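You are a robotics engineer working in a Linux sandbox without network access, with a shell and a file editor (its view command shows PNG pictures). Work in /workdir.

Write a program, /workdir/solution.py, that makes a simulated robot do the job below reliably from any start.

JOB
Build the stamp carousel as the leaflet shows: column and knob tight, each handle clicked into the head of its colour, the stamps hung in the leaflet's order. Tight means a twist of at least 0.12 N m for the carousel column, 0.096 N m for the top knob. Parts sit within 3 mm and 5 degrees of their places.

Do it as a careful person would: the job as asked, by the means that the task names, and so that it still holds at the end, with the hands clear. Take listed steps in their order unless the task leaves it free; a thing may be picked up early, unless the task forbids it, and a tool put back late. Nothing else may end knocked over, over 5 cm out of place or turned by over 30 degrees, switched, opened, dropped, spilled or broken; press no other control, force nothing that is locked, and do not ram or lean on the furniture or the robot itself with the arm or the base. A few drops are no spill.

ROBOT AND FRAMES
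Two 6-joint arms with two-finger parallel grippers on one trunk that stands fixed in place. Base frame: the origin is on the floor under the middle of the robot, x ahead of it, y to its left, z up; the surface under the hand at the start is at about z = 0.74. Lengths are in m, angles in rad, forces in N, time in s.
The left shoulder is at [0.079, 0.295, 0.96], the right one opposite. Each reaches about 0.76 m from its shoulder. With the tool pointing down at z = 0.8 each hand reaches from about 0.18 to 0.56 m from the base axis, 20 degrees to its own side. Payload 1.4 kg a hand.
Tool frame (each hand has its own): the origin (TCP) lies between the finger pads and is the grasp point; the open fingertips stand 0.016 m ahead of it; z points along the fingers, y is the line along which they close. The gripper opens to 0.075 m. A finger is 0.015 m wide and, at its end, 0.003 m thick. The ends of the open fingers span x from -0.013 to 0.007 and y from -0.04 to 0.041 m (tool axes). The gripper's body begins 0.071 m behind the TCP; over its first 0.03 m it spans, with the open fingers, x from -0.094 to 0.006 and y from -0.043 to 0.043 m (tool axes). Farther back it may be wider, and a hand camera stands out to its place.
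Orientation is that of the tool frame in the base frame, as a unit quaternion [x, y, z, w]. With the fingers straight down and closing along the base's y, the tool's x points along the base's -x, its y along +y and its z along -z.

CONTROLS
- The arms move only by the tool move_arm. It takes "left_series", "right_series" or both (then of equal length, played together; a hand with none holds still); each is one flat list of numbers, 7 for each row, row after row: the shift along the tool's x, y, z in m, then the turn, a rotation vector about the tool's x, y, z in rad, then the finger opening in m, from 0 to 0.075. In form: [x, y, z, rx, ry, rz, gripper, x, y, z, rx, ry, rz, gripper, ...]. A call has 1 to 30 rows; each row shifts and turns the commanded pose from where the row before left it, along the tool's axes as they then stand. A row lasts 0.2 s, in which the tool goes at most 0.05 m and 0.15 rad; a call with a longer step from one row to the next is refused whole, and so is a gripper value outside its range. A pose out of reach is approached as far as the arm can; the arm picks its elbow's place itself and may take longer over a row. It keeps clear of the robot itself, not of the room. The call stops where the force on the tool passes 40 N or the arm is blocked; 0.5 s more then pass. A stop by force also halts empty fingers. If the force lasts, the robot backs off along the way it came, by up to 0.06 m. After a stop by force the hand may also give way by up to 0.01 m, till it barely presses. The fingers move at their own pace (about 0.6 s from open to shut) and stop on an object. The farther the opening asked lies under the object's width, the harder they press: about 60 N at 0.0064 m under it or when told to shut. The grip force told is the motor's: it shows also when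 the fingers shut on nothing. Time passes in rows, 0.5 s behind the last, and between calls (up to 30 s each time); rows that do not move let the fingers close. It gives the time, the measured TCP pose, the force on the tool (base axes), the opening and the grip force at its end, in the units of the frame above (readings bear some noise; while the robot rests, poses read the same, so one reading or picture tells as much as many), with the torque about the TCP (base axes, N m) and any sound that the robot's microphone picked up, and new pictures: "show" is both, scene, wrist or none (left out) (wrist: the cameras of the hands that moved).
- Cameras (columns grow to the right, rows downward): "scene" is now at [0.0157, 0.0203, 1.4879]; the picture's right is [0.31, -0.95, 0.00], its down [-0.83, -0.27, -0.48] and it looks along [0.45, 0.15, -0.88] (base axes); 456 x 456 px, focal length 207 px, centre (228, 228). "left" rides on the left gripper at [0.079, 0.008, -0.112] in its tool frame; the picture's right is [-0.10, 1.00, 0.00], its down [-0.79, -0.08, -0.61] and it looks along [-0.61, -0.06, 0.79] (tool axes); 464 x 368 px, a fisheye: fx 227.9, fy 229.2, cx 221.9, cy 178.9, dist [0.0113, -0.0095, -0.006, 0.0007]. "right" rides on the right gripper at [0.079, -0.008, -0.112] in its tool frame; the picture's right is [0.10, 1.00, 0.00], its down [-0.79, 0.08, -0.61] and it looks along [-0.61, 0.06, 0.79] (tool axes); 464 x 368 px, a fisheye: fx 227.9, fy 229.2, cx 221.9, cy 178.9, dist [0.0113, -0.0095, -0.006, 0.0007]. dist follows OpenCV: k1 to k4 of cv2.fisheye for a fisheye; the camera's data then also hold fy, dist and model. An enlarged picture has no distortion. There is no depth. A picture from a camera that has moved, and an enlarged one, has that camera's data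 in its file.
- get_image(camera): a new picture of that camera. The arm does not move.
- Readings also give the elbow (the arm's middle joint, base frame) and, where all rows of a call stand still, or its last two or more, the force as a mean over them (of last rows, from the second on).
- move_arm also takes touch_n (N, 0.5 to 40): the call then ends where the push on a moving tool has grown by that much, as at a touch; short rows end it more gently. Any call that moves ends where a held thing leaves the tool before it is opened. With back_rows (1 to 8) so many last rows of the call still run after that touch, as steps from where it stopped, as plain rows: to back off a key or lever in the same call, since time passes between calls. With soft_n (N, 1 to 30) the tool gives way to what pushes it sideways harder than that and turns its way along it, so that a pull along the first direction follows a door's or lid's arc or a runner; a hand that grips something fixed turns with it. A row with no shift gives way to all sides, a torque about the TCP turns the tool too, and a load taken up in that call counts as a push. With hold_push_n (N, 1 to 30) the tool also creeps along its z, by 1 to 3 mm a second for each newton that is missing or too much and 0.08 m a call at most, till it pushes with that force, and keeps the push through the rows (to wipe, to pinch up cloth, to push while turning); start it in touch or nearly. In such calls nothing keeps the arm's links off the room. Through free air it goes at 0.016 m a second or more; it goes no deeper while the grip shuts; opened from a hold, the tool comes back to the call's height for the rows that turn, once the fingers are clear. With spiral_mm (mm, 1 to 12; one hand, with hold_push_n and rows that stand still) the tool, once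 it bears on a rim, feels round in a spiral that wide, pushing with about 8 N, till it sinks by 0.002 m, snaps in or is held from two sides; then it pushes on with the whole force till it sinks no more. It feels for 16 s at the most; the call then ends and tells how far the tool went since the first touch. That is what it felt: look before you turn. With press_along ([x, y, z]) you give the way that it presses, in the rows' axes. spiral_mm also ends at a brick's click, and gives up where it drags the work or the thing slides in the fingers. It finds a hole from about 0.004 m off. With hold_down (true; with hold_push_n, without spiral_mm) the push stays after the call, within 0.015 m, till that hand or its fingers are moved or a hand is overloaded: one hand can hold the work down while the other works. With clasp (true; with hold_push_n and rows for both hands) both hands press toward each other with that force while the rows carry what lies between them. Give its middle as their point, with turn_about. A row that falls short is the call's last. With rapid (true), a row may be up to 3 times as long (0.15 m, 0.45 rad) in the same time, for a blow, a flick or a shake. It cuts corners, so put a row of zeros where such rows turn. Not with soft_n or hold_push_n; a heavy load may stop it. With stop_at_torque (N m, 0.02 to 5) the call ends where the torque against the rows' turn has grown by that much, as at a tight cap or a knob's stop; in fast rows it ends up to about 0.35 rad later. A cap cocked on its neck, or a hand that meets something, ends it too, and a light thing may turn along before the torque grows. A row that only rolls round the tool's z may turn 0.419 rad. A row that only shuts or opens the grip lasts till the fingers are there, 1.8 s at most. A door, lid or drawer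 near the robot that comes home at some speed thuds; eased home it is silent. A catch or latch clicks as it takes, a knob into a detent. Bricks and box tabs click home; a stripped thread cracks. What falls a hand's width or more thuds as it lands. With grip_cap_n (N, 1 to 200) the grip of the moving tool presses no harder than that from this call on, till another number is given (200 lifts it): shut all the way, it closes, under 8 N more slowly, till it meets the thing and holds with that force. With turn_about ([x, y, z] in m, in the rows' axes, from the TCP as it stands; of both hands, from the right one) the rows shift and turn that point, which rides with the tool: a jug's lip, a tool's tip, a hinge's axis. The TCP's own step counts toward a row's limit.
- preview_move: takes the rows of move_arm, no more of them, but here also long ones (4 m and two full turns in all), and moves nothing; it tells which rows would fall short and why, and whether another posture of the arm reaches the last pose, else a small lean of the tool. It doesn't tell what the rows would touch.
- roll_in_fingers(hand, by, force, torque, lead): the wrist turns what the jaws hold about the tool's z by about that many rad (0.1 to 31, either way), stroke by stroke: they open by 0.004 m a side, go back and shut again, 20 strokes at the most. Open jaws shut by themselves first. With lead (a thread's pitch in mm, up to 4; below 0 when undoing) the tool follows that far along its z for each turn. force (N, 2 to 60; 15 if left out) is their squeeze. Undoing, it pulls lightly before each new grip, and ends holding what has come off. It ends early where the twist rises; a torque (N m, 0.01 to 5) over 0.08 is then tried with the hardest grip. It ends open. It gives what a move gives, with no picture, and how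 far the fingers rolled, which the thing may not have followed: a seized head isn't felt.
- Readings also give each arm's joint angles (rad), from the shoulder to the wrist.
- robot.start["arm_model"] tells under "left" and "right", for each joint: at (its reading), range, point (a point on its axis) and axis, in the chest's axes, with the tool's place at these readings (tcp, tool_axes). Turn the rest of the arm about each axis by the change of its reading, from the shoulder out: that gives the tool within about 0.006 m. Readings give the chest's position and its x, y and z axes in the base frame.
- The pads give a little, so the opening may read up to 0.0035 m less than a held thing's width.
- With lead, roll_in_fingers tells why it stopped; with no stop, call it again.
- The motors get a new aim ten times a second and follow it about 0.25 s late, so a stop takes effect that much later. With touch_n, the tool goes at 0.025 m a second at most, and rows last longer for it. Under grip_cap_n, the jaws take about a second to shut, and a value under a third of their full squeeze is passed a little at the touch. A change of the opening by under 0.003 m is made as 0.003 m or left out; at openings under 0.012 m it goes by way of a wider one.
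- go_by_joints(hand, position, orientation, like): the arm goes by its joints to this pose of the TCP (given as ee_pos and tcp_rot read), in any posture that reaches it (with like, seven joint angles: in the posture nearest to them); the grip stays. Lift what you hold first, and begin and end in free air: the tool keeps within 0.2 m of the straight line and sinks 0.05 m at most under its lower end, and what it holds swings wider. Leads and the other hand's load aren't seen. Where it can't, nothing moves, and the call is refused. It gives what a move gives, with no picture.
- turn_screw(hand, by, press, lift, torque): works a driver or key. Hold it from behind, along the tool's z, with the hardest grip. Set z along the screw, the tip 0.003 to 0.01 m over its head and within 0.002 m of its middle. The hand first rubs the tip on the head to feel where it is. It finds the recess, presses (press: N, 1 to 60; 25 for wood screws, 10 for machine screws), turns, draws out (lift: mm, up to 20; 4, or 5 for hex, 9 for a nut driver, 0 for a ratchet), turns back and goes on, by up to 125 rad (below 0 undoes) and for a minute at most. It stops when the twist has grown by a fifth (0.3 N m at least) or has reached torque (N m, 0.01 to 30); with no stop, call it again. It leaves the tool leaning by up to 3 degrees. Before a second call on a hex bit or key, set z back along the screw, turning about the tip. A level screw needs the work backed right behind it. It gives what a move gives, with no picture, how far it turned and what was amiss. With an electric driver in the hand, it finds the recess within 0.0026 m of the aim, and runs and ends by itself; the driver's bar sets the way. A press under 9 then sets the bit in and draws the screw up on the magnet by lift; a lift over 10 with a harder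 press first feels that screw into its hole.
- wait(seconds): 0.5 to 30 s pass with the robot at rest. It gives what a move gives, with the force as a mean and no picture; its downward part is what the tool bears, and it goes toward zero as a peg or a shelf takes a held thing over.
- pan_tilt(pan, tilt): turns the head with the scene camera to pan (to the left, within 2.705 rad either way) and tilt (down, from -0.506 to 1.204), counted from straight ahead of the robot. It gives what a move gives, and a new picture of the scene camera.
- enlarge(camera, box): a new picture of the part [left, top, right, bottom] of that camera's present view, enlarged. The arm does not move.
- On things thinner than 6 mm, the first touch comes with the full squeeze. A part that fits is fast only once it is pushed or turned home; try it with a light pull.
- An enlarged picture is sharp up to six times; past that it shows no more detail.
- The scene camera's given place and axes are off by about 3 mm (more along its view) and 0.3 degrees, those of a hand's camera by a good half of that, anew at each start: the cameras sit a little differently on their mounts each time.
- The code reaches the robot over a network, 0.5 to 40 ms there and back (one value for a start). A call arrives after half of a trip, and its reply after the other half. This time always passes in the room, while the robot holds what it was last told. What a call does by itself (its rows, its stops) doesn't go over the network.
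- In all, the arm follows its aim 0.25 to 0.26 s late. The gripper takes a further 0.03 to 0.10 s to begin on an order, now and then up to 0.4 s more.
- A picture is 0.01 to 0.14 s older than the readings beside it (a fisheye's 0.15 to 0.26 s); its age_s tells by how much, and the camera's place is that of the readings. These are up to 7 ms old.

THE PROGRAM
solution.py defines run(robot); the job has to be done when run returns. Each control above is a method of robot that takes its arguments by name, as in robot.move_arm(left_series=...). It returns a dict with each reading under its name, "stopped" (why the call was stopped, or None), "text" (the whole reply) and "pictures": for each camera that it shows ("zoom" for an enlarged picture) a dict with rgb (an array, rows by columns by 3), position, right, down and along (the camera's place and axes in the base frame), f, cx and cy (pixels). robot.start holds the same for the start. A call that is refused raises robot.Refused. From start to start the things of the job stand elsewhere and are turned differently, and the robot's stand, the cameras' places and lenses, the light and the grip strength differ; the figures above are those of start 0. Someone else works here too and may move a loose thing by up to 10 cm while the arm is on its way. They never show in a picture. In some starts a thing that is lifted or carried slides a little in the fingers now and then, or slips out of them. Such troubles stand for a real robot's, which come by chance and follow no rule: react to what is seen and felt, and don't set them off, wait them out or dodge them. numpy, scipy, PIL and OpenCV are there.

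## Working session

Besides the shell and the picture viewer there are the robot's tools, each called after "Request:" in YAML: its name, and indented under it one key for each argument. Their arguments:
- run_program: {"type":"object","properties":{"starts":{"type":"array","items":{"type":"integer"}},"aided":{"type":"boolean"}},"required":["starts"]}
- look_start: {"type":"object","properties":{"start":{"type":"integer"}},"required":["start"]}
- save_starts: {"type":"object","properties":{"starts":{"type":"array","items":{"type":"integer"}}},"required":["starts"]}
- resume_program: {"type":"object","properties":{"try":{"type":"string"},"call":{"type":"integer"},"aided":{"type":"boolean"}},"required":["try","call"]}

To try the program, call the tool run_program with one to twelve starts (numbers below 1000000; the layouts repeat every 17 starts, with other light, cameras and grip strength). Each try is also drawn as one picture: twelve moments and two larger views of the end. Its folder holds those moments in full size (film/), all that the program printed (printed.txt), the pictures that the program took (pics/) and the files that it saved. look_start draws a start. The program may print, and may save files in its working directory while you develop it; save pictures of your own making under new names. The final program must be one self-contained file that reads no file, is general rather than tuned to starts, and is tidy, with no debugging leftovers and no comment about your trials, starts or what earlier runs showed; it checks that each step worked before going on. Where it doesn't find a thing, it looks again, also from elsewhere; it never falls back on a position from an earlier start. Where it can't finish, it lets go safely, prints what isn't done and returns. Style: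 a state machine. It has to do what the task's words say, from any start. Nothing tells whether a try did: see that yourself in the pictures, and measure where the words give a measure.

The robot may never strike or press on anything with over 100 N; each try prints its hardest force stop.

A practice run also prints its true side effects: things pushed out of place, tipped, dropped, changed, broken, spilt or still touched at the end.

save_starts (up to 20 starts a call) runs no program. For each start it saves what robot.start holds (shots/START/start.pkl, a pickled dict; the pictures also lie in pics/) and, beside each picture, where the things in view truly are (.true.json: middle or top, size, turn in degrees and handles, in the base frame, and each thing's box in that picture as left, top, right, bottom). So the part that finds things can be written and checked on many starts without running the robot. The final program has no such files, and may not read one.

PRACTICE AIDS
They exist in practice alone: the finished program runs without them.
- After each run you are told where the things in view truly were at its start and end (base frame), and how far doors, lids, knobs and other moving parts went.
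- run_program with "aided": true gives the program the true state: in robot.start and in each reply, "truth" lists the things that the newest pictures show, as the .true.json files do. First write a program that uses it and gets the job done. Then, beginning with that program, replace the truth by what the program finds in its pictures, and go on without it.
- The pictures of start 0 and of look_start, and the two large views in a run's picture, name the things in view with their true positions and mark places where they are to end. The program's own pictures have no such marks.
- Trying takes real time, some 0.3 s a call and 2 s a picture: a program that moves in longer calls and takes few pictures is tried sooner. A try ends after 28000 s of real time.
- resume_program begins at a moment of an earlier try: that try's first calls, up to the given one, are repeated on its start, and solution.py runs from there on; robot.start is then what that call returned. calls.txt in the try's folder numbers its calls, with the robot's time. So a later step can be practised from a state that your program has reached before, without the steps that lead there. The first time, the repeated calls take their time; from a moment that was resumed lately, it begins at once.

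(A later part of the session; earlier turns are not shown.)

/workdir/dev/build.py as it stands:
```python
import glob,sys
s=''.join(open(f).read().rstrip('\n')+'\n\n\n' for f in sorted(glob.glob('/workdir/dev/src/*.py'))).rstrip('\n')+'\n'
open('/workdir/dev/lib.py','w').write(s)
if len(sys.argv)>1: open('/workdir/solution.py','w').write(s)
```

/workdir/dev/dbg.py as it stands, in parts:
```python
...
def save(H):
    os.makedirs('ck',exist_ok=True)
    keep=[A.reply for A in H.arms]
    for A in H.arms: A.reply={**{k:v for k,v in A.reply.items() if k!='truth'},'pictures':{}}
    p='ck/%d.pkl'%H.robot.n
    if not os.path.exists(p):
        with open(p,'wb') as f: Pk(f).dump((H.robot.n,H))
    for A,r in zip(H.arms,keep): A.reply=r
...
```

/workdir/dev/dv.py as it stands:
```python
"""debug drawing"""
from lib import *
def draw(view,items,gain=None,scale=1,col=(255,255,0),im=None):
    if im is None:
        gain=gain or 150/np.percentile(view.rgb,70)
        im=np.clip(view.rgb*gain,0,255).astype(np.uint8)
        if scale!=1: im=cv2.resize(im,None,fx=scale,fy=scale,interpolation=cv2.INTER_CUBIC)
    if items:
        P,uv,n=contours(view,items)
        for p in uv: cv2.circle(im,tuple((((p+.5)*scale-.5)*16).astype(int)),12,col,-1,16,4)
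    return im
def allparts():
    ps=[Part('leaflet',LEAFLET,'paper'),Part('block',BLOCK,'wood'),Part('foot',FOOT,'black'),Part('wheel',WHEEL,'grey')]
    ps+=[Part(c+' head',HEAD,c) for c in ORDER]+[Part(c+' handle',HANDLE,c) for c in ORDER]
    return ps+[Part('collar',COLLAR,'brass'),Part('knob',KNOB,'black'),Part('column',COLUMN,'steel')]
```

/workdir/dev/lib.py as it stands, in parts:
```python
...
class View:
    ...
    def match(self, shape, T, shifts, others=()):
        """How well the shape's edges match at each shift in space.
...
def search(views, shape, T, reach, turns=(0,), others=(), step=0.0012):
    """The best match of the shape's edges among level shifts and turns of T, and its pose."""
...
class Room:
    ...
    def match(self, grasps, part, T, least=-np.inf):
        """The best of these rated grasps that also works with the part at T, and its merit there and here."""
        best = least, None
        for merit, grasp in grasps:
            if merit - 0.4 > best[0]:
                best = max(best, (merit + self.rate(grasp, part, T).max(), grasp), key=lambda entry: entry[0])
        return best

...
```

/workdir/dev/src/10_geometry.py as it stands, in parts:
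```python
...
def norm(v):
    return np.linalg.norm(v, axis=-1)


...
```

```bash
cd /workdir/dev; cat wrapper.txt; cat dbg.py; cat src/15_shapes* | sed -n 1,201p
```

```text
import sys
sys.path.insert(0,'/workdir/dev')
from dbg import *
def run(robot):
    drive(robot, stop=lambda J: sum(J.setbacks.values())>=9)
"""experiment harness: call counting, checkpoints at every state, tracing, overlays"""
from lib import *
import lib,pickle,time,os,io,sys,hashlib,traceback,json,re
from dv import draw
np.set_printoptions(precision=1,suppress=True,linewidth=190)
SH={n:getattr(lib,n) for n in dir(lib) if n.isupper() and isinstance(getattr(lib,n),(Round,Slab))}
T0=time.time()
LOGF=[None]
def log(*a):
    if LOGF[0] is None: LOGF[0]=open('log.txt','w')
    print(*a,file=LOGF[0],flush=True)
SEEN=set()
class Rob:
    def __init__(s,r,n=0): s.r,s.n,s.start,s.Refused=r,n,r.start,r.Refused;s.truth=r.start.get('truth');s.clock=r.start.get('clock',0);s.last=r.start
    def __getattr__(s,k):
        def f(**kw):
            s.n+=1;rep=getattr(s.r,k)(**kw);s.clock=rep.get('clock',s.clock);s.last=rep
            if rep.get('truth'): s.truth=rep['truth']
            if rep.get('pictures') and os.path.isdir('pics'):
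                new=set(os.listdir('pics'))-SEEN;SEEN.update(new);open('pics.txt','a').write('%d %s\n'%(s.n,' '.join(sorted(x for x in new if x.endswith('png')))))
            if rep.get('heard'): log('  [%d] heard: %s'%(s.n,rep['heard']))
            if 'out of reach' in rep.get('text',''): log('  [%d] STOPPED REACH: %s'%(s.n,rep['text'][:300]))
            if rep.get('stopped'): log('  [%d] STOPPED: %s'%(s.n,rep['stopped']))
            return rep
        return f
def key(rep): return hashlib.md5(repr([rep.get(k) for k in ('clock','left_ee_pos','right_ee_pos','left_wrist_force','right_wrist_force')]).encode()).hexdigest()[:12]
class Pk(pickle.Pickler):
    def persistent_id(s,o):
        if isinstance(o,Rob): return 'robot'
        if isinstance(o,(Round,Slab)):
            for n,v in SH.items():
                if v is o: return n
def save(H):
    os.makedirs('ck',exist_ok=True)
    keep=[A.reply for A in H.arms]
    for A in H.arms: A.reply={**{k:v for k,v in A.reply.items() if k!='truth'},'pictures':{}}
    p='ck/%d.pkl'%H.robot.n
    if not os.path.exists(p):
        with open(p,'wb') as f: Pk(f).dump((H.robot.n,H))
    for A,r in zip(H.arms,keep): A.reply=r
def ck(run,n,robot=None):
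    R=Rob(robot,n) if robot else None
    class U(pickle.Unpickler):
        def persistent_load(s,k): return R if k=='robot' else SH[k]
    J=U(open('/workdir/runs/%s/ck/%d.pkl'%(run,n),'rb')).load()[1];J.room.__dict__.setdefault('shunned',[]);return J
def snap(H,view,tag,items=None):
    if not SNAP[0]: return
    c=time.process_time()
    im=draw(view,H.others() if items is None else items,scale=1.5 if view.size[0]<600 else 1)
    cv2.putText(im,'%d %s'%(H.robot.n,tag),(5,22),0,.7,(0,255,0),2)
    k=0
    while os.path.exists('v/%04d_%d.jpg'%(H.robot.n,k)): k+=1
    os.makedirs('v',exist_ok=True);cv2.imwrite('v/%04d_%d.jpg'%(H.robot.n,k),im[...,::-1],[1,88])
def mm(v): return np.asarray(v)*1000
def diff(A,B,about=(0,0,0)): return np.r_[carry(A,about)-carry(B,about),rotvec(A[:3,:3]@B[:3,:3].T)]*1000
SNAP=[1];VERB=[1]
def wrap(C,name):
    def deco(f):
        f0=getattr(C,name)
        setattr(C,name,lambda *a,**k:f(f0,*a,**k))
    return deco
def trace():
    @wrap(Eyes,'sight')
    def _(f,self,part,views,*a,**k):
        T=part.T;r=f(self,part,views,*a,**k);log('  [%d] sight %s %.2f'%(self.robot.n,part.name,r),diff(part.T,T,part.shape.bulb)[[0,1,2,5]])
        if not isinstance(views[-1],Plan): snap(self,views[-1],'sight %s %.2f'%(part.name,r))
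        return r
    @wrap(Eyes,'check_hold')
    def _(f,self,views,*a,**k):
        h=self.hold
        try: r=f(self,views,*a,**k)
        except Setback: snap(self,views[-1],'hold FAIL');raise
        log('  [%d] hold %.2f'%(self.robot.n,r),diff(self.hold,h,self.grasp.height*UP));snap(self,views[-1],'hold %.2f'%r)
        return r
    @wrap(lib,'locate')
    def _(f,view,*a):
        r=f(view,*a);log('  [%d] locate(%d) %.2f'%(CUR[0].robot.n,a[-1],r[0]),diff(r[2],view.T,(0,0,.15)));return r
    @wrap(Eyes,'seek')
    def _(f,self,plan,parts):
        parts=list(parts);old={p:p.T for p in parts};f(self,plan,parts)
        if len(parts)<19:
            for p in parts: log('  [%d] sought %s:'%(self.robot.n,p.name),None if p.T is None else (mm(p.place),'tilt %.0f'%np.degrees(slant(p.T)),None if old[p] is None else 'moved %.1f'%mm(apart(p.shape,p.T,old[p]))))
        snap(self,plan,'plan')
    @wrap(Eyes,'confirm')
    def _(f,self,plan):
        old={p:p.T for p in self.room.parts.values()};r=f(self,plan)
        for p,T in old.items():
            if T is not None and p.T is not None and not p.built and apart(p.shape,p.T,T)>.001: log('  [%d] confirm moved %s'%(self.robot.n,p.name),diff(p.T,T,p.shape.bulb)[[0,1,2,5]])
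        return r
    @wrap(Eyes,'follow_carousel')
    def _(f,self,plan):
        f(self,plan);w=self.room['wheel']
        if self.room.hung(): log('  [%d] wheel tilt %.0f stamps'%(self.robot.n,mm(slant(w.T))),*[mm(carry(inv(hanging(w,self.first_slot+ORDER.index(p.colour))),p.T[:3,3])) for p in self.room.hung()])
    @wrap(Hands,'lower')
    def _(f,self,base,height,*a,**k):
        Q=self.arm.T@self.hold;r=f(self,base,height,*a,**k);P=self.arm.T@self.hold
        v=unit(flat(Q[:3,3]-self.arm.camera[:3,3]));d=Q[:3,3]-base.T[:3,3]
        log('  [%d] lower %.1f %s ->'%(self.robot.n,height*1e3,a),mm(P[:3,3]-base.T[:3,3]),mm(P[:2,2]),'from',mm([d@v,np.cross(v,d)[2],d[2]]),mm(Q[:2,2]));return r
    @wrap(Hands,'twist')
    def _(f,self,base,to,*a,**k):
        r=f(self,base,to,*a,**k);P=self.arm.T@self.hold
        log('  [%d] twist %.2f -> %.2f Nm'%(self.robot.n,to,r),mm(P[:3,3]-base.T[:3,3]),'open %.1f'%mm(self.arm.opening));return r
    @wrap(Hands,'take')
    def _(f,self,part,g,h=None):
        log('  [%d] take %s %s grip %d lean %.0f merit %.2f at'%(self.robot.n,part.name,g.arm.side,g.grip,np.degrees(g.lean),self.room.rate(g,part,part.T).max()),mm(part.place))
        try: f(self,part,g,h)
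        finally: log('  [%d] took: opening %.1f (width %.1f)'%(self.robot.n,mm(g.arm.opening),mm(g.width)))
    @wrap(Hands,'put')
    def _(f,self,goal,*a,**k):
        log('  [%d] put %s at'%(self.robot.n,self.held.name),mm(carry(goal,self.held.shape.bulb)));f(self,goal,*a,**k)
    @wrap(Arm,'settle')
    def _(f,self,T,about,*a,**k):
        n=self.robot.n;r=f(self,T,about,*a,**k);log('  [%d] settle(%d)'%(self.robot.n,self.robot.n-n),diff(self.T,T,about));return r
    @wrap(Arm,'follow')
    def _(f,self,path,*a,**k):
        r=f(self,path,*a,**k)
        open('moves.txt','a').write('%d %s %.1f rows %d a %s short %s pull %s %s\n'%(self.robot.n,self.side[0],self.robot.clock,len(path),np.round(self.a,2).tolist(),mm(r[0]),mm(self.aim-self.q),k.get('force','')));return r
    @wrap(Job,'step')
    def _(f,self):
        CUR[0]=self
        if self.state is not State.CHOOSE:
            log('== [%d] %s %s  robot %.0f s, real %.0f s'%(self.robot.n,self.state.name,self.undone()[:1],self.robot.clock,time.time()-T0))
        save(self)
        if self.state is State.CHOOSE and self.robot.truth: open('truth.jsonl','a').write(json.dumps([self.robot.n,self.robot.truth],default=lambda o:o.tolist())+'\n')
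        if STOP[0] and STOP[0](self): raise Stop()
        return f(self)
    def pr(*a):
        log('!! [%d]'%CUR[0].robot.n,*a);print('[%d]'%CUR[0].robot.n,*a)
        e=sys.exc_info()[1]
        if e is not None and not isinstance(e,Setback): log(traceback.format_exc());print(traceback.format_exc()[-500:])
    lib.print=pr
class Stop(Exception): pass
CUR=[None];STOP=[None]
def drive(robot,stop=None,prepare=None,at=None):
    trace();STOP[0]=stop
    J=ck(*at,robot) if at else Job(Rob(robot))
    log('started',time.strftime('%H:%M:%S'))
    CUR[0]=J
    if prepare: prepare(J)
    try: J.run()
    except Stop: print('stopped at',J.robot.n,J.state.name)
    except Exception: log(traceback.format_exc());print(traceback.format_exc()[-600:])
    print('calls %d robot %.0f s real %.0f s'%(J.robot.n,J.robot.clock,time.time()-T0));log('END real %.0f'%(time.time()-T0))
    return J
def pic(f):
    from PIL import Image
    j=json.load(open(f[:-4]+'.json'));j['rgb']=np.array(Image.open(f).convert('RGB'));return j
# ---------------------------------------------------------------- shapes of the parts

def strokes(lines, step):
    """Points and tangents along straight lines given by their ends."""
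    P, D = [np.zeros((0, 3))], [np.zeros((0, 3))]
    for a, b in np.asarray(lines, float):
        count = int(np.clip(norm(b - a) / step, 0, 40))
        P.append(a + (b - a) * ((np.arange(count) + 0.5) / max(count, 1))[:, None])
        D.append(np.tile(unit(b - a), (count, 1)))
    return np.vstack(P), np.vstack(D)


class Round:
    """A solid of revolution about z. Its outline runs from bottom to top; all sizes are given in mm.

    rims are the mouths of holes (facing up or down) and steps, bulb is the height of its thickest place, tilts are the ways it can rest."""

    CELL, ROOM = 0.0005, 0.04

    def __init__(self, outline, rims=(), bulb=0, tilts=(0,)):
        self.outline = np.array(outline, float) / 1000
        self.rims = np.array(rims, float).reshape(-1, 3) / [1000, 1000, 1]
        self.bulb, self.tilts = bulb / 1000 * UP, np.radians(tilts)
        self.length, self.radius = self.outline[-1, 1], self.outline[:, 0].max()
        self.middle, self.size = UP * self.length / 2, np.hypot(self.radius, self.length / 2)
        self.ends = np.array([0 * UP, self.length * UP])
        step = np.diff(self.outline, axis=0)
        self.sides, self.normals = norm(step), unit(np.c_[step[:, 1], -step[:, 0]])
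        self.levels = self.outline[:, 1] + np.arange(len(self.outline)) * 1e-9
        cells = np.stack(np.meshgrid(np.arange(0, self.radius + self.ROOM, self.CELL),
                                     np.arange(-self.ROOM, self.length + self.ROOM, self.CELL), indexing='ij'), -1)
        off = cells[:, :, None] - self.outline[:-1]
        off -= step * np.clip((off * step).sum(-1) / self.sides ** 2, 0, 1)[..., None]
        self.field = norm(off).min(-1) * np.where(cells[..., 0] < self.radius_at(cells[..., 1]), -1, 1)

    def radius_at(self, z):
        return np.interp(z, self.levels, self.outline[:, 0], left=-1, right=-1)

    def distance(self, P):
        cell = np.stack([np.hypot(P[..., 0], P[..., 1]), P[..., 2] + self.ROOM], -1) / self.CELL
        kept = np.clip(cell, 0, np.array(self.field.shape) - 1)
        index = kept.round().astype(int)
        return self.field[index[..., 0], index[..., 1]] + norm(cell - kept) * self.CELL * 0.8

    def resting(self, tilt, yaw, floor=TABLE):
        """Its pose at rest with the bulb over the origin; yaw is the way that its bottom end points."""
        T = pose(rot(UP * yaw) @ rot([0, -tilt, 0]))
        return shifted(T, UP * (floor - self.lowest(T)) - flat(carry(T, self.bulb)))

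    def laid(self, T):
        """The pose of rest on the table that it sinks to from T."""
        tilt, axis = self.tilts[np.abs(self.tilts - slant(T)).argmin()], T[:3, 2]
        T = turned(T, swing(axis, np.sin(tilt) * unit(flat(axis)) + np.cos(tilt) * UP), carry(T, self.bulb))
        return shifted(T, (TABLE - self.lowest(T)) * UP)

    def leans(self, T):
        """Whether it is tilted in a way in which it can't rest by itself."""
        return np.abs(np.r_[0, self.tilts] - slant(T)).min() > 0.07

    def lowest(self, T):
        r, z = self.outline.T
        return T[2, 3] + np.min(z * T[2, 2] - r * np.hypot(T[2, 0], T[2, 1]))

    def blocks(self):
        """Convex blocks of corner points that make up the solid."""
        ring = bearing(np.linspace(0, 2 * np.pi, 32, endpoint=False))
        rings = [r * ring + z * UP for r, z in self.outline[1:-1]]
        return [np.vstack(pair) for pair in zip(rings, rings[1:])]

    @cached_property
    def skin(self):
        step = 0.012
        P = strokes([(r0 * bearing(0) + z0 * UP, r1 * bearing(0) + z1 * UP)
                     for (r0, z0), (r1, z1) in zip(self.outline, self.outline[1:])], step)[0][:, ::2]
        return np.vstack([r * bearing(np.linspace(0, 2 * np.pi, int(4 + 3 * r / step) * 2, endpoint=False)) + z * UP
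                          for r, z in np.vstack([P, self.outline[1:-1]])])

    def hides(self, P, eye, margin=0.0):
        """Whether the solid lies between the eye and each point (own frame)."""
        way = unit(eye - P)
        nearest = ((self.middle - P) * way).sum(1)
        lo, hi = np.maximum(nearest - self.size, 0.0008), np.minimum(nearest + self.size, norm(eye - P))
        tried = (hi > lo) & (norm(P + nearest[:, None] * way - self.middle) < self.size + margin)
        t = lo[tried, None] + (hi - lo)[tried, None] * np.linspace(0, 1, 64) ** 1.5
        Q = P[tried, None] + t[..., None] * way[tried, None]
        tried[tried] = (np.hypot(Q[..., 0], Q[..., 1]) < self.radius_at(Q[..., 2]) + margin).any(1)
        return tried

    def edges(self, eye, step):
        """Points and tangents of the edges seen from the eye (own frame); the solid lies to their right."""
        P, D = [], []
        er, ea = np.hypot(eye[0], eye[1]), np.arctan2(eye[1], eye[0])

        def circle(r):
            return ea + np.linspace(0, 2 * np.pi, int(np.clip(2 * np.pi * r / step, 12, 140)), endpoint=False)

        def add(r, z, a, out, upright=False):
            P.append(np.c_[r * np.cos(a), r * np.sin(a), z + 0 * a])
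            along = out[0] * UP - out[1] * bearing(a) if upright else bearing(a + np.pi / 2)
            D.append(along * np.sign((np.cross(along, out[0] * bearing(a) + out[1] * UP) * (eye - P[-1])).sum(1))[:, None])

        for i, (r, z) in enumerate(self.outline[1:-1], 1):
            n0, n1 = self.normals[i - 1], self.normals[i]
            a = circle(r)
            w0, w1 = ((n[0] * (er * np.cos(a - ea) - r) + n[1] * (eye[2] - z)) * side / norm(eye)
                      for n, side in zip((n0, n1), self.sides[i - 1:]))
            if n0[0] * n1[1] - n0[1] * n1[0] > 0:
                add(r, z, a[(w0 * w1 < 0) | (np.minimum(w0, w1) > step) & (n0 @ n1 < 0.35)], n0 + n1)
        for i, n in enumerate(self.normals):
            (r0, z0), (r1, z1) = self.outline[i:i + 2]
            c = (r0 - n[1] * (eye[2] - z0) / n[0]) / max(er, 1e-9) if n[0] > 0.05 else 2
            count = int(self.sides[i] / step * np.hypot(er, 1e-9) / norm(eye))
            if abs(c) < 1 and count:
                t = (np.arange(count) + 0.5) / count
                for side in (1, -1):
                    add(r0 + t * (r1 - r0), z0 + t * (z1 - z0), ea + side * np.arccos(c) + 0 * t, n, True)
        for r, z, facing in self.rims:
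            if not facing or (eye[2] - z) * facing > 0.15 * er:
                add(r, z, circle(r), (-1, 0) if facing else (0, 1))
        P, D = np.vstack(P), np.vstack(D)
        seen = ~self.hides(P, eye, -0.0001)
        return P[seen], D[seen]


class Wheel(Round):
    """The disc with its hub and its six slots, the first of them along x."""

    SLOT = np.array([(79.5, -9.5, 0), (76, -6.2, 0), (52, -6.2, 0), (52, 6.2, 0), (76, 6.2, 0), (79.5, 9.5, 0)]) / 1000
    THICK = 0.004

    def edges(self, eye, step):
        P, D = super().edges(eye, step)
        keep = (np.hypot(P[:, 0], P[:, 1]) < 0.07) | (np.cos(6 * np.arctan2(P[:, 1], P[:, 0])) < 0.7)
        lines = []
        for k in range(6):
            corners = self.SLOT @ rot(UP * k * np.pi / 3).T
            for a, b in zip(corners, corners[1:]):
                faces = np.cross(b - a, UP) @ (eye - a) > 0
                lines.append(np.array([a, b]) + UP * self.THICK * (faces != (eye[2] > 0)))
        Q, E = strokes(lines, step)
        seen = ~self.hides(Q + UP * 0.005, eye)
        return np.vstack([P[keep], Q[seen]]), np.vstack([D[keep], E[seen]])


class Slab:
    """A box centred over its origin, with ellipses (x, y and half axes) marked on its top; sizes in mm."""

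    def __init__(self, size, marks):
        self.half, self.marks = np.array(size) / 2000, np.array(marks) / 1000
        self.middle, self.size = self.half * UP, norm(self.half)
        self.bulb, self.ends = self.middle, np.array([-self.half, self.half])

    def distance(self, P):
        """How far points are from the box or from the space under it."""
        out = np.concatenate([np.abs(P[..., :2]), P[..., 2:] - self.half[2]], -1) - self.half
        return norm(np.maximum(out, 0)) + np.minimum(out.max(-1), 0)

    def blocks(self):
        return [self.middle + self.half * [(x, y, z) for x in (1, -1) for y in (1, -1) for z in (1, -1)]]

    def hides(self, P, eye, margin=0.0):
        t = (self.middle + np.array([self.half, -self.half])[:, None] - P) / (unit(eye - P) + 1e-12)
        return np.minimum(t.max(0).min(1), norm(eye - P)) > np.maximum(t.min(0).max(1), 0.0008)

    def edges(self, eye, step):
        lines, seen = [], eye - self.middle
        for along in range(3):
            i, j = (along + 1) % 3, (along + 2) % 3
            for si, sj in ((1, 1), (1, -1), (-1, 1), (-1, -1)):
                wi = (si * seen[i] - self.half[i]) / norm(seen) * 2 * self.half[j]
                wj = (sj * seen[j] - self.half[j]) / norm(seen) * 2 * self.half[i]
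                if wi * wj < 0 or min(wi, wj) > step:
                    corner = np.zeros((2, 3))
                    corner[:, i], corner[:, j], corner[:, along] = si, sj, (1, -1)
                    lines.append(self.middle + self.half * corner)
        P, D = strokes(lines, step)
        for x, y, a, b in self.marks if seen[2] > 0 else ():
            t = np.linspace(0, 2 * np.pi, int(np.clip(6 * a / step, 8, 40)), endpoint=False)
            P = np.vstack([P, bearing(t) * [a, b, 0] + [x, y, 2 * self.half[2]]])
            D = np.vstack([D, unit(bearing(t + np.pi / 2) * [a, b, 0])])
        return P, D


HEAD = Round([(0, 0), (14, 0), (14, 1.5), (15, 1.5), (15, 23.7), (0, 23.7)], [(4.5, 23.7, 1)], 12, (0, 180, 90))
HANDLE = Round([(0, 0), (2.6, 0), (3.8, 1.4), (3.8, 10), (8.7, 10), (8.7, 13.8), (4.9, 13.8), (4.9, 40), (10.7, 40),
                (13, 46), (13, 57.5), (8.2, 62), (0, 64.8)], (), 51.5, (83.1,))
STAMP = Round([(0, 0), (14, 0), (14, 1.5), (15, 1.5), (15, 23.7), (8.7, 23.7), (8.7, 27.5), (4.9, 27.5), (4.9, 53.7), (10.7, 53.7),
               (13, 59.7), (13, 71.2), (8.2, 75.7), (0, 78.5)], (), 65.2, (0, 91.5))
COLUMN = Round([(0, 0), (15, 0), (15, 14), (9, 20), (9, 95), (5, 95), (5, 129.3), (4.4, 130), (2.7, 130), (2.7, 141),
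                (1.9, 142), (0, 142)], [(4.5, 0, -1), (15, 14, 0), (9, 20, 0), (9, 95, 0)], 60, (0, 94.2))
KNOB = Round([(0, 0), (9.6, 0), (9.6, 14), (14, 14), (14.7, 15.2), (14.7, 26.3), (12.7, 28), (0, 28)], (), 18, (0, 180, 90))
COLLAR = Round([(0, 0), (11.9, 0), (11.9, 11), (0, 11)], [(5.5, 11, 1), (5.5, 0, -1)], 5.5, (0, 90))
FOOT = Round([(0, 0), (55.5, 0), (55.5, 11.7), (54.8, 12.7), (53, 13.3), (14, 22), (3.9, 22), (3.9, 32), (3, 34), (0, 34)])
WHEEL = Wheel([(0, 0), (80, 0), (80, 4), (14, 4), (14, 24), (0, 24)], [(5.5, 24, 1)])
CAROUSEL = Round([(0, 0), (56, 0), (56, 67), (75, 67), (81, 117), (73, 147), (15, 158), (0, 158)])
BLOCK = Slab((110, 180, 16), [(x, y, 4.5, 4.5) for x in (31, -31) for y in (65, 0, -65)])
LEAFLET = Slab((300, 422, 2), [(68, 164, 22, 36), (-106, -119.5, 34, 34)])
LEAFLET_LEAN = 0.534

# The heights on a head at which a handle is clear of it, meets it and is home.
PEG_CLEAR, PEG_MEETS, PEG_HOME = 0.031, 0.0237, 0.0137
```

```bash
cd /workdir; cat > dev/takes.py <<'E'
import re,glob,sys,numpy as np
rows=[]
for f in sorted(glob.glob('/workdir/runs/0[5-9]*_start*/log.txt')):
    if int(f.split('/')[-2][:3])<56: continue
    L=open(f).read().split('\n')
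    for i,l in enumerate(L):
        m=re.match(r'\s+\[(\d+)\] take (.*) (left|right) grip (\d) lean (-?\d+) merit (\S+) at \[(.*)\]',l)
        if not m: continue
        p=np.array(m[7].split(),float);sh=np.array([79,295 if m[3]=='left' else -295])
        r=np.linalg.norm(p[:2]-sh)
        j=next(k for k in range(i,len(L)) if 'took:' in L[k])
        blk=L[i+1:j+2]
        o=re.search(r'opening (\S+) \(width (\S+)\)',L[j])
        bad=L[j+1] if L[j+1].startswith('!!') else ''
        s=[b for b in blk if 'settle' in b]
        lo=[b for b in blk if 'locate' in b]
        rows.append((f.split('/')[-2],m[1],m[2],m[3],int(m[4]),int(m[5]),float(m[6]),r,p,o[1],o[2],bad,s[-1].split(']',1)[1] if s else '',lo[-1].split(']',1)[1] if lo else ''))
for r in rows:
    if r[7]>590 and 'handle' in r[2] and r[8][2]<765 or 'close well' in r[11] or 'held off' in r[11]:
        print(r[0],r[1],r[2],r[3][0],'g',r[4],'lean',r[5],'m',r[6],'r %.0f'%r[7],r[8].round(),r[9],r[10],r[11][8:60])
print(len(rows))
E
python3 dev/takes.py
```

```text
056_start50 541 orange handle r g 3 lean -75 m -1.96 r 597 [ 667. -192.  754.] 8.7 9.8 
056_start53 874 blue handle r g 1 lean 125 m -0.94 r 633 [ 711. -278.  754.] 25.6 26.0 
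056_start54 985 green handle r g 3 lean 125 m -1.71 r 647 [ 713. -166.  754.] 8.7 9.8 
056_start56 903 blue handle r g 3 lean 125 m -1.75 r 630 [ 708. -251.  754.] 8.3 9.8 
056_start56 1020 purple handle r g 1 lean 125 m -0.69 r 611 [ 672. -146.  754.] 25.3 26.0 
057_start19 905 blue handle r g 1 lean 125 m -0.91 r 635 [ 714. -282.  754.] 25.1 26.0 
057_start24 169 column r g 2 lean -45 m -1.05 r 483 [256. 154. 752.] 0.0 18.0  Setback: the fingers did not close well on the colu
057_start24 230 column l g 1 lean 60 m -1.89 r 233 [266. 158. 752.] 0.0 18.0  Setback: the fingers did not close well on the colu
057_start26 898 blue handle r g 0 lean -40 m -0.69 r 647 [691. -86. 754.] 25.2 26.0 
057_start27 744 yellow handle r g 3 lean 100 m -2.26 r 657 [696. -68. 754.] 8.5 9.8 
057_start33 576 orange handle r g 3 lean -75 m -1.99 r 604 [ 673. -188.  754.] 8.6 9.8 
057_start37 845 green handle r g 3 lean 125 m -1.76 r 649 [ 715. -165.  754.] 8.6 9.8 
058_start52 181 column r g 2 lean -95 m -0.68 r 195 [ 262. -227.  752.] 0.0 18.0  Setback: the fingers did not close well on the colu
058_start52 201 column r g 2 lean 85 m -1.04 r 196 [ 263. -228.  752.] 0.0 18.0  Setback: the fingers did not close well on the colu
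058_start52 226 column r g 2 lean -85 m -1.42 r 196 [ 263. -228.  752.] 0.0 18.0  Setback: the fingers did not close well on the colu
058_start52 248 column r g 2 lean -105 m -1.58 r 196 [ 263. -228.  752.] 0.0 18.0  Setback: the fingers did not close well on the colu
058_start52 268 column r g 2 lean 90 m -1.97 r 196 [ 263. -227.  752.] 0.0 18.0  Setback: the fingers did not close well on the colu
058_start52 288 column r g 2 lean -110 m -1.8 r 196 [ 262. -227.  752.] 0.0 18.0  Setback: the fingers did not close well on the colu
058_start57 898 blue handle r g 3 lean 115 m -2.55 r 673 [719. -86. 754.] 8.7 9.8 
058_start58 665 yellow handle l g 0 lean 20 m -1.22 r 551 [610. 147. 807.] 36.2 26.0  Setback: the hand is held off the yellow handle
058_start58 980 purple handle r g 3 lean -70 m -2.38 r 628 [674. -96. 754.] 8.5 9.8 
058_start60 863 blue handle r g 0 lean -40 m -0.57 r 631 [676. -90. 754.] 25.2 26.0 
058_start61 754 yellow handle r g 3 lean 100 m -2.14 r 645 [685. -73. 754.] 0.0 9.8  Setback: the fingers did not close well on the yell
058_start66 591 orange handle r g 1 lean -60 m -1.83 r 594 [ 667. -215.  754.] 25.2 26.0 
058_start67 607 orange handle r g 3 lean -75 m -1.97 r 601 [ 671. -192.  754.] 8.8 9.8 
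058_start70 1063 blue handle r g 1 lean 125 m -0.93 r 626 [ 705. -279.  754.] 25.2 26.0 
058_start70 1133 blue handle l g 0 lean 20 m -1.53 r 551 [ 399. -153.  807.] 36.4 26.0 ] Setback: the hand is held off the blue handle
058_start71 887 green handle r g 3 lean 125 m -1.73 r 655 [ 722. -170.  754.] 8.7 9.8 
061_start61 756 yellow handle r g 3 lean 130 m -2.64 r 645 [685. -73. 754.] 33.0 26.0 
062_start61 757 yellow handle r g 3 lean 115 m -2.69 r 631 [670. -75. 754.] 25.2 26.0 
062_start61 772 yellow handle r g 3 lean 115 m -2.02 r 629 [668. -75. 754.] 24.9 26.0 
062_start61 789 yellow handle r g 3 lean 115 m -1.84 r 630 [669. -72. 754.] 24.4 26.0 
062_start61 808 yellow handle r g 3 lean 115 m -1.86 r 632 [670. -71. 754.] 0.0 26.0 
063_start69 869 green handle r g 2 lean -85 m -2.69 r 648 [ 725. -257.  754.] 25.1 26.0 
063_start73 931 blue handle r g 1 lean 125 m -2.07 r 628 [ 706. -257.  754.] 25.0 26.0 
063_start73 1034 purple handle r g 1 lean 125 m -0.71 r 608 [ 670. -152.  754.] 25.3 26.0 
063_start74 859 blue handle r g 2 lean 120 m -3.5 r 671 [716. -84. 754.] 25.1 26.0 
063_start75 1013 purple handle r g 2 lean 80 m -2.44 r 627 [672. -94. 754.] 25.1 26.0 
063_start77 924 blue handle r g 1 lean -35 m -2.26 r 642 [687. -90. 754.] 25.0 26.0 
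063_start78 746 yellow handle r g 2 lean -90 m -2.93 r 652 [694. -78. 754.] 25.2 26.0 
064_start84 645 orange handle r g 2 lean 80 m -2.34 r 610 [ 680. -186.  754.] 25.3 26.0 
064_start86 842 green handle r g 2 lean -85 m -2.78 r 654 [ 732. -259.  754.] 0.0 26.0  Setback: the fingers did not close well on the gree
064_start86 866 green handle r g 2 lean 130 m -3.8 r 704 [ 780. -229.  754.] 25.2 26.0 
064_start87 947 blue handle r g 1 lean 125 m -0.9 r 628 [ 706. -277.  754.] 25.1 26.0 
064_start88 831 green handle r g 1 lean 125 m -2.22 r 657 [ 723. -165.  754.] 25.2 26.0 
064_start90 902 blue handle r g 1 lean 130 m -2.15 r 639 [ 717. -258.  754.] 25.0 26.0 
064_start90 995 purple handle r g 0 lean 125 m -0.67 r 620 [ 682. -152.  754.] 25.3 26.0 
064_start91 875 blue handle r g 2 lean 120 m -3.57 r 671 [715. -80. 754.] 25.0 26.0 
064_start92 988 purple handle r g 2 lean 80 m -2.4 r 619 [664. -93. 754.] 25.2 26.0 
065_start86 842 green handle r g 2 lean -85 m -2.78 r 654 [ 732. -259.  754.] 25.2 26.0 
1456
```

```bash
cd /workdir; cat dev/src/10_geometry* | sed -n 1,206p | grep -n -A12 "FINGER\|def tool_axes\|LOWEST" | head -120; cat runs/067_start105/pics/911_right.json runs/067_start105/pics/939_right.json
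```

```text
109:LOWEST = np.array([-2.5, -1.536, 0.42, -1.536, -1.536, -2.059])
110-HIGHEST = np.array([2.5, 2.059, 3.054, 1.536, 1.536, 2.059])
111-
112-
113-def chain(side, a):
114-    """Tool pose, and a point and the axis of each joint, for joint angles of shape (..., 6)."""
115-    a = np.asarray(a, float)
116-    out, across = bearing(a[..., 0]), bearing(a[..., 0] + np.pi / 2)
117-    a2, a3, a4, a5, a6 = (a[..., j, None] for j in range(1, 6))
118-
119-    def ray(angle):
120-        return np.sin(angle) * out + np.cos(angle) * UP
121-
--
185:def tool_axes(heading, lean=0.0):
186-    """Tool pointing down, its camera on the side away from the heading, its tip leaning to the heading."""
187-    heading, lean = np.broadcast_arrays(np.asarray(heading, float), np.asarray(lean, float))
188-    y = bearing(heading + np.pi / 2)
189-    z = np.sin(lean)[..., None] * bearing(heading) - np.cos(lean)[..., None] * UP
190-    return np.stack([np.cross(y, z), y, z], -1)
191-
192-
193-# Slices through a finger: z, x of its front and back edge, y of its inner and outer face.
194:FINGER = np.array([(16, 4, -6, 0, 2.5), (5, 5, -12, 0, 4.5), (-10, 5, -21, 0, 8), (-33, 6, -49, 1, 19),
195-                   (-50, 6, -84, 2, 27), (-62, 6, -97, 2, 29)]) / 1000
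196-
197-
198-def hand_blocks(opening):
199-    """The hand as convex blocks of corner points, in the tool frame."""
200-    blocks = [np.array([(x, y, z) for x in (0.006, -0.097) for y in (-0.055, 0.055) for z in (-0.06, -0.085)])]
201-    for s in (1, -1):
202:        rings = [[(x, s * (opening / 2 + y), z) for x in (x0, x1) for y in (y0, y1)] for z, x0, x1, y0, y1 in FINGER]
203-        blocks += [np.array(a + b) for a, b in zip(rings, rings[1:])]
204-    return blocks
205-
206-
{"position": [0.5691, -0.0643, 0.8223], "right": [0.5991, 0.7471, 0.2879], "down": [-0.0856, -0.2977, 0.9508], "along": [0.7961, -0.5943, -0.1145], "f": 227.9, "cx": 221.9, "cy": 178.9, "fy": 229.2, "dist": [0.0113, -0.0095, -0.006, 0.0007], "model": "fisheye", "age_s": 0.199}{"position": [0.6024, -0.1039, 0.787], "right": [0.1231, 0.8908, 0.4374], "down": [0.0249, -0.4433, 0.896], "along": [0.9921, -0.0994, -0.0767], "f": 227.9, "cx": 221.9, "cy": 178.9, "fy": 229.2, "dist": [0.0113, -0.0095, -0.006, 0.0007], "model": "fisheye", "age_s": 0.199}
```

```bash
cd /workdir/dev; cat src/20_vision*; cat dv.py
```

```text
# ---------------------------------------------------------------- seeing

GAMMA = 1.5


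class View:
    """A picture with its camera; T is the camera's pose (x right, y down, z along)."""

    CONTRAST = np.float32([[0.58, 1.1, 0.6], [0.58, -1.1, 0.6], [0.58, 0, -1.2]]) / GAMMA

    def __init__(self, picture, T=None):
        self.rgb = picture['rgb']
        axes = np.column_stack([picture['right'], picture['down'], picture['along']])
        self.told = pose(Rot.from_matrix(axes).as_matrix(), picture['position'])
        self.T = self.told if T is None else T
        self.f = np.array([picture['f'], picture.get('fy', picture['f'])])
        self.c = np.array([picture['cx'], picture['cy']]) - 0.5
        self.dist = picture['dist'] if picture.get('model') == 'fisheye' else None
        self.size = np.array(self.rgb.shape[1::-1])
        self.light = cv2.GaussianBlur((self.rgb.astype(np.float32) + 25) ** GAMMA, (0, 0), 0.8)
        self.blind = np.zeros(self.rgb.shape[:2], bool)

    def project(self, P):
        d = (np.asarray(P) - self.T[:3, 3]) @ self.T[:3, :3]
        if self.dist is None:
            return self.c + self.f * d[..., :2] / np.maximum(d[..., 2:], 1e-4)
        r = np.linalg.norm(d[..., :2], axis=-1, keepdims=True) + 1e-12
        t = np.arctan2(r, d[..., 2:])
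        return self.c + self.f * d[..., :2] / r * t * np.polyval([*self.dist[::-1], 1], np.minimum(t, 1.5) ** 2)

    def ray(self, uv):
        m = (np.asarray(uv, float) - self.c) / self.f
        if self.dist is None:
            d = np.concatenate([m, np.ones_like(m[..., :1])], -1)
        else:
            t = r = np.linalg.norm(m, axis=-1, keepdims=True) + 1e-12
            for _ in range(5):
                t = r / np.polyval([*self.dist[::-1], 1], t * t)
            d = np.concatenate([m / r * np.sin(t), np.cos(t)], -1)
        return d / np.linalg.norm(d, axis=-1, keepdims=True) @ self.T[:3, :3].T

    def at_height(self, uv, z):
        d = self.ray(uv)
        return self.T[:3, 3] + d * ((z - self.T[2, 3]) / d[..., 2:])

    def shows(self, uv, border=2):
        ok = np.all((uv >= border) & (uv < self.size - 1 - border), axis=-1)
        ij = np.clip(np.nan_to_num(uv), 0, self.size - 1).round().astype(int)
        return ok & ~self.blind[ij[..., 1], ij[..., 0]]

    def cover(self, blocks, T):
        """The pixels that convex blocks cover, as a window of the picture and a mask in it."""
        if self.dist is not None:
            blocks = [np.concatenate([(b[:, None] * t + b * (1 - t)).reshape(-1, 3) for t in (0.5, 0.25)])
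                      if len(b) == 8 else b for b in blocks]
        corners = [np.clip(self.project(carry(T, block)), -3000, 3000) for block in blocks]
        low = np.clip(np.vstack(corners).min(0) - 8, 0, self.size - 1).astype(int)
        high = np.clip(np.vstack(corners).max(0) + 9, low + 1, self.size).astype(int)
        mask = np.zeros((high - low)[::-1], np.uint8)
        for uv in corners:
            cv2.fillConvexPoly(mask, cv2.convexHull((16 * (uv - low)).astype(np.int32)), 1, shift=4)
        return np.s_[low[1]:high[1], low[0]:high[0]], mask

    def mask(self, blocks, T, rim=2):
        window, mask = self.cover(blocks, T)
        self.blind[window] |= grown(mask, rim)

    def mask_hand(self, tool, opening):
        self.mask(hand_blocks(opening), tool, int(1.5 + 0.008 * self.f[0]))
        if self.dist is not None:
            self.blind[int(self.c[1] + 0.45 * self.f[1]):] = True

    def sample(self, uv):
        uv = uv.astype(np.float32)
        return cv2.remap(self.light, uv[..., 0], uv[..., 1], cv2.INTER_LINEAR, borderMode=cv2.BORDER_REPLICATE)

    @cached_property
    def slopes(self):
        """For twelve directions, how much of an edge runs across each, and how much the light rises along it."""
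        tones = np.log(self.light) @ self.CONTRAST
        gx, gy = cv2.Sobel(tones, -1, 1, 0) / 8, cv2.Sobel(tones, -1, 0, 1) / 8
        xx, xy, yy = (gx * gx).sum(2), (gx * gy).sum(2), (gy * gy).sum(2)
        angle, size = 0.5 * np.arctan2(2 * xy, xx - yy), np.sqrt(xx + yy)
        size = np.maximum(size - cv2.GaussianBlur(size, (0, 0), 1.5), 0)
        size = size / (size + 0.006) * ~self.blind
        maps = np.empty((12, 2, *size.shape), np.float32)
        for layers, way in zip(maps, np.arange(12, dtype=np.float32) * np.pi / 12):
            edge = size * np.cos(2 * (angle - way)).clip(-0.5, 1) ** 3
            rise = edge.clip(0) * np.sign(gx[..., 0] * np.cos(way) + gy[..., 0] * np.sin(way))
            layers[:] = [cv2.GaussianBlur(layer, (0, 0), 1.1) for layer in (edge, rise)]
        return maps

    def matches(self, uv, normal, low, high):
        """How well edge points match at every second shift from low to high."""
        total = np.zeros(((high - low) // 2 + 1)[::-1], np.float32)
        for corner, way in zip(uv.round().astype(int) + low, ways(normal) % 12):
            skip = np.maximum(0, (1 - corner) // 2)
            u, v = corner + 2 * skip
            target = total[skip[1]:, skip[0]:]
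            edge = self.slopes[way, 0, v:v + 2 * target.shape[0]:2, u:u + 2 * target.shape[1]:2]
            target[:edge.shape[0], :edge.shape[1]] += edge
        return total / max(len(uv), 1)

    def match(self, shape, T, shifts, others=()):
        """How well the shape's edges match at each shift in space.

        The shiny column is known best by its steps and by the shade along its sides."""
        P, uv, normal = contour(self, shape, T, others, 3.0)
        u, v = np.clip(self.project(P + shifts[:, None]).round().astype(int), 0, self.size - 1).transpose(2, 0, 1)
        way = ways(normal)
        edge = self.slopes[way % 12, 0, v, u]
        if shape is not COLUMN:
            return edge.sum(1) / max(len(P), 20)
        step = np.abs(normal @ unit(np.subtract(*self.project(carry(T, [0.1 * UP, 0 * UP]))))) > 0.5
        side = edge + np.where(way < 12, -0.35, 0.35) * self.slopes[way % 12, 1, v, u]
        return (2 * edge[:, step].sum(1) / max(step.sum(), 20) + side[:, ~step].sum(1) / max((~step).sum(), 20)) / 3

    def agreement(self, shape, T, others=()):
        """The share of the shape's edge points at which the picture has an edge that runs the same way."""
        _, uv, normal = contour(self, shape, T, others, 3.0)
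        if not len(uv):
            return 0.0
        offset, strength = find_edges(self, uv, normal, 2)
        at, aside = uv + offset[:, None] * normal, np.c_[normal[:, 1], -normal[:, 0]]
        cross = norm(np.diff(np.log(self.sample(np.stack([at - aside, at + aside], 1))), axis=1) @ self.CONTRAST)[:, 0] / 2
        good = np.clip((strength - 2 * cross) / 0.012, 0, 1) * np.exp(-0.5 * (offset / 1.2) ** 2)
        return good.sum() / max(len(uv), 12)


def ways(normal):
    return np.round(np.arctan2(normal[:, 1], normal[:, 0]) / np.pi * 12).astype(int) % 24


def grown(mask, by):
    return cv2.dilate(mask.astype(np.uint8), cv2.getStructuringElement(cv2.MORPH_ELLIPSE, (2 * by + 1,) * 2)) > 0


def peaks(values, apart, count):
    """The pixels of the highest values that lie apart, with these values."""
    values, found = values.copy(), []
    for _ in range(count):
        _, best, _, at = cv2.minMaxLoc(values)
        found.append((np.array(at), best))
        cv2.circle(values, at, apart, -1, -1)
    return found


def contour(view, shape, T, others=(), spacing=4.0, whole=False):
    """The shape's visible edge points in space, their pixels and their normals in the picture."""
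    eye = carry(inv(T), view.T[:3, 3])
    P, D = shape.edges(eye, spacing * norm(eye) / view.f[0])
    P, D = carry(T, P), D @ T[:3, :3].T
    keep = view.shows(view.project(P)) | whole
    for other, To in others:
        if To is not T and keep.any():
            back = inv(To)
            keep[keep] = ~other.hides(carry(back, P[keep]), carry(back, view.T[:3, 3]), 0.0005)
    P, uv = P[keep], view.project(P[keep])
    along = unit(view.project(P + 1e-4 * D[keep]) - uv)
    return P, uv, np.c_[along[:, 1], -along[:, 0]]


def contours(view, items, others=(), spacing=4.0):
    found = [contour(view, shape, T, [*others, *items], spacing) for shape, T in items]
    return [np.concatenate(x) for x in zip(*found)]


def search(views, shape, T, reach, turns=(0,), others=(), step=0.0012):
    """The best match of the shape's edges among level shifts and turns of T, and its pose."""
    span = np.arange(-int(reach / step), int(reach / step) + 1) * step
    shifts = np.stack(np.meshgrid(span, span, [0]), -1).reshape(-1, 3)
    found = []
    for turn in turns if np.sin(slant(T)) > 0.1 or type(shape) is not Round else (0,):
        tried = turned(T, UP * turn, carry(T, shape.bulb))
        match = np.mean([view.match(shape, tried, shifts, others) for view in views], 0)
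        found.append((match.max(), shifted(tried, shifts[match.argmax()])))
    return max(found, key=lambda entry: entry[0])


def find_edges(view, uv, normal, reach):
    """How far along its normal each point lies from the best edge, and that edge's strength."""
    s = np.arange(-reach - 2, reach + 2.01, 0.5)
    line = uv[:, None] + s[None, :, None] * normal[:, None]
    aside = np.c_[normal[:, 1], -normal[:, 0]][:, None]
    light = sum(view.sample(line + k * aside) for k in (-1.2, 0, 1.2))
    tones = light / light.mean(1, keepdims=True) @ view.CONTRAST
    slope = np.linalg.norm(tones[:, 4:] - tones[:, :-4], axis=2) / 2
    s = s[2:-2]
    slope *= view.shows(line[:, 2:-2], 1)
    mid = slope[:, 1:-1]
    peak = (mid >= slope[:, :-2]) & (mid > slope[:, 2:])
    merit = peak * np.sqrt(mid) * np.exp(-0.5 * (s[1:-1] / (0.8 * reach)) ** 2)
    k, rows = merit.argmax(1) + 1, np.arange(len(uv))
    a, b, c = slope[rows, k - 1], slope[rows, k], slope[rows, k + 1]
    return s[k] + 0.25 * np.clip((c - a) / np.maximum(2 * b - a - c, 1e-9), -1, 1), b * (merit.max(1) > 0)


def edge_rows(view, P, uv, normal, about, reach):
    """Weighted least-squares rows that tie a twist of the points to the edges found."""
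    offset, strength = find_edges(view, uv, normal, reach)
    g = np.stack([np.einsum('ij,ij->i', view.project(P + 1e-5 * e) - uv, normal) / 1e-5 for e in np.eye(3)], 1)
    return np.c_[g, np.cross(P - about, g)], offset, np.clip((strength - 0.008) / 0.04, 0, 1)


def solve_robust(J, offset, weight, info, pull, scale):
    x = np.zeros(J.shape[1])
    for k in range(5):
        w = weight / (1 + ((offset - J @ x) / (scale * (2.5, 1.5, 1, 1, 1)[k])) ** 2) ** 2 / (3 * scale) ** 2
        H = J.T @ (w[:, None] * J)
        x = np.linalg.solve(H + info, J.T @ (w * offset) + info @ pull)
    return x, H


def fit(views, items, about, sigma, others=(), reaches=(8, 5, 3, 2), frame=np.eye(3), M=np.eye(4)):
    """The rigid motion, with spread sigma about a point, that lays the items' edges on the pictures', sought from M on.

    Also gives the share of edge points that were found, and how firmly they fix the motion."""
    B = np.kron(np.eye(2), frame)
    info = B @ np.diag(1 / np.square(sigma)) @ B.T
    support, H = 0.0, np.zeros((6, 6))
    for reach in reaches:
        centre = carry(M, about)
        seen = [(view, contours(view, [(shape, M @ T) for shape, T in items], others)) for view in views]
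        rows = [edge_rows(view, *edges, centre, reach) for view, edges in seen if len(edges[0])]
        if not rows:
            return M, 0.0, H
        J, offset, weight = (np.concatenate(x) for x in zip(*rows))
        x, H = solve_robust(J, offset, weight, info, -np.r_[centre - about, rotvec(M[:3, :3])], max(0.6, reach / 4))
        M = moved(M, x, centre)
        support = np.sum((weight > 0.15) & (np.abs(offset - J @ x) < 1.2)) / max(len(J), 12)
    return M, support, H


def locate(view, items, others, reach):
    """How well and how firmly the things in a picture fix its camera's pose, and that pose.

    The given pose may be off by reach pixels; by a few only if that is 0."""
    def turn_to(roll):
        view.T = given @ pose(rot(UP * roll))
        _, uv, normal = contours(view, items, others)
        near = np.array([reach, reach])
        spot, match = peaks(view.matches(uv, normal, -near, near), 1, 1)[0]
        if not len(uv):
            return 0.0, given
        return match, turned(view.T, swing(view.ray(uv.mean(0) + 2 * spot - near), view.ray(uv.mean(0))), view.T[:3, 3])

    given, found = view.T, []
    starts = best_first([turn_to(roll) for roll in np.linspace(-0.003, 0.003, 1 + reach // 10 * 2) * reach])[:3] if reach else [(1, given)]
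    view.T, sigma = given, np.repeat([0.002, 0.008], 3) * (1 + reach / 7)
    for _, start in starts:
        M, support, H = fit([view], items, given[:3, 3], sigma, others, (12, 10, 8, 5, 3, 2, 2) if reach > 12 else (6, 4, 3, 2, 2),
                            M=given @ inv(start))
        found.append((support, 9 * H, inv(M) @ given))
    return best_first(found)[0]
"""debug drawing"""
from lib import *
def draw(view,items,gain=None,scale=1,col=(255,255,0),im=None):
    if im is None:
        gain=gain or 150/np.percentile(view.rgb,70)
        im=np.clip(view.rgb*gain,0,255).astype(np.uint8)
        if scale!=1: im=cv2.resize(im,None,fx=scale,fy=scale,interpolation=cv2.INTER_CUBIC)
    if items:
        P,uv,n=contours(view,items)
        for p in uv: cv2.circle(im,tuple((((p+.5)*scale-.5)*16).astype(int)),12,col,-1,16,4)
    return im
def allparts():
    ps=[Part('leaflet',LEAFLET,'paper'),Part('block',BLOCK,'wood'),Part('foot',FOOT,'black'),Part('wheel',WHEEL,'grey')]
    ps+=[Part(c+' head',HEAD,c) for c in ORDER]+[Part(c+' handle',HANDLE,c) for c in ORDER]
    return ps+[Part('collar',COLLAR,'brass'),Part('knob',KNOB,'black'),Part('column',COLUMN,'steel')]
```

```bash
cd /workdir/runs/067_start105/pics; ls | grep -v json | awk -F_ '$1>=895 && $1<=965' | tr '\n' ' '; python3 - <<'E'
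from PIL import Image
ims=[Image.open(f).convert('RGB').crop((140,70,310,220)).resize((680,600),Image.LANCZOS) for f in ('911_right.png','934_right.png','939_right.png')]
m=Image.new('RGB',(2040,600))
for k,i in enumerate(ims): m.paste(i,(680*k,0))
m.resize((1530,450)).save('/workdir/tmp/m.png')
E
```

```text
898_right.png 901_scene.png 902_zoom.png 903_zoom.png 904_zoom.png 905_zoom.png 906_zoom.png 907_zoom.png 908_zoom.png 909_zoom.png 911_right.png 924_scene.png 925_zoom.png 926_zoom.png 927_zoom.png 928_zoom.png 929_zoom.png 930_zoom.png 931_zoom.png 932_zoom.png 934_right.png 939_right.png 952_scene.png 953_zoom.png 954_zoom.png 955_zoom.png 956_zoom.png 957_zoom.png 958_zoom.png 959_zoom.png 960_zoom.png 961_scene.png 962_zoom.png 963_zoom.png 964_zoom.png 965_zoom.png 
```

View /workdir/tmp/m.png

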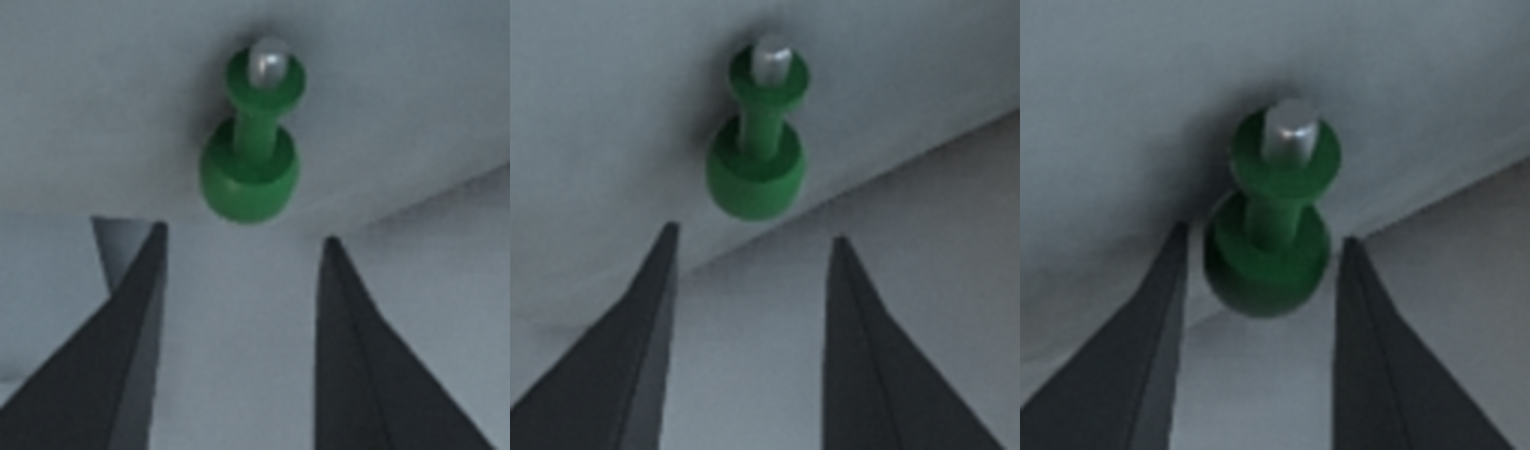

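```bash
cd /workdir; cp dev/wrapper.txt solution.py; cd dev; python3 build.py
```

```text
(no output)
```

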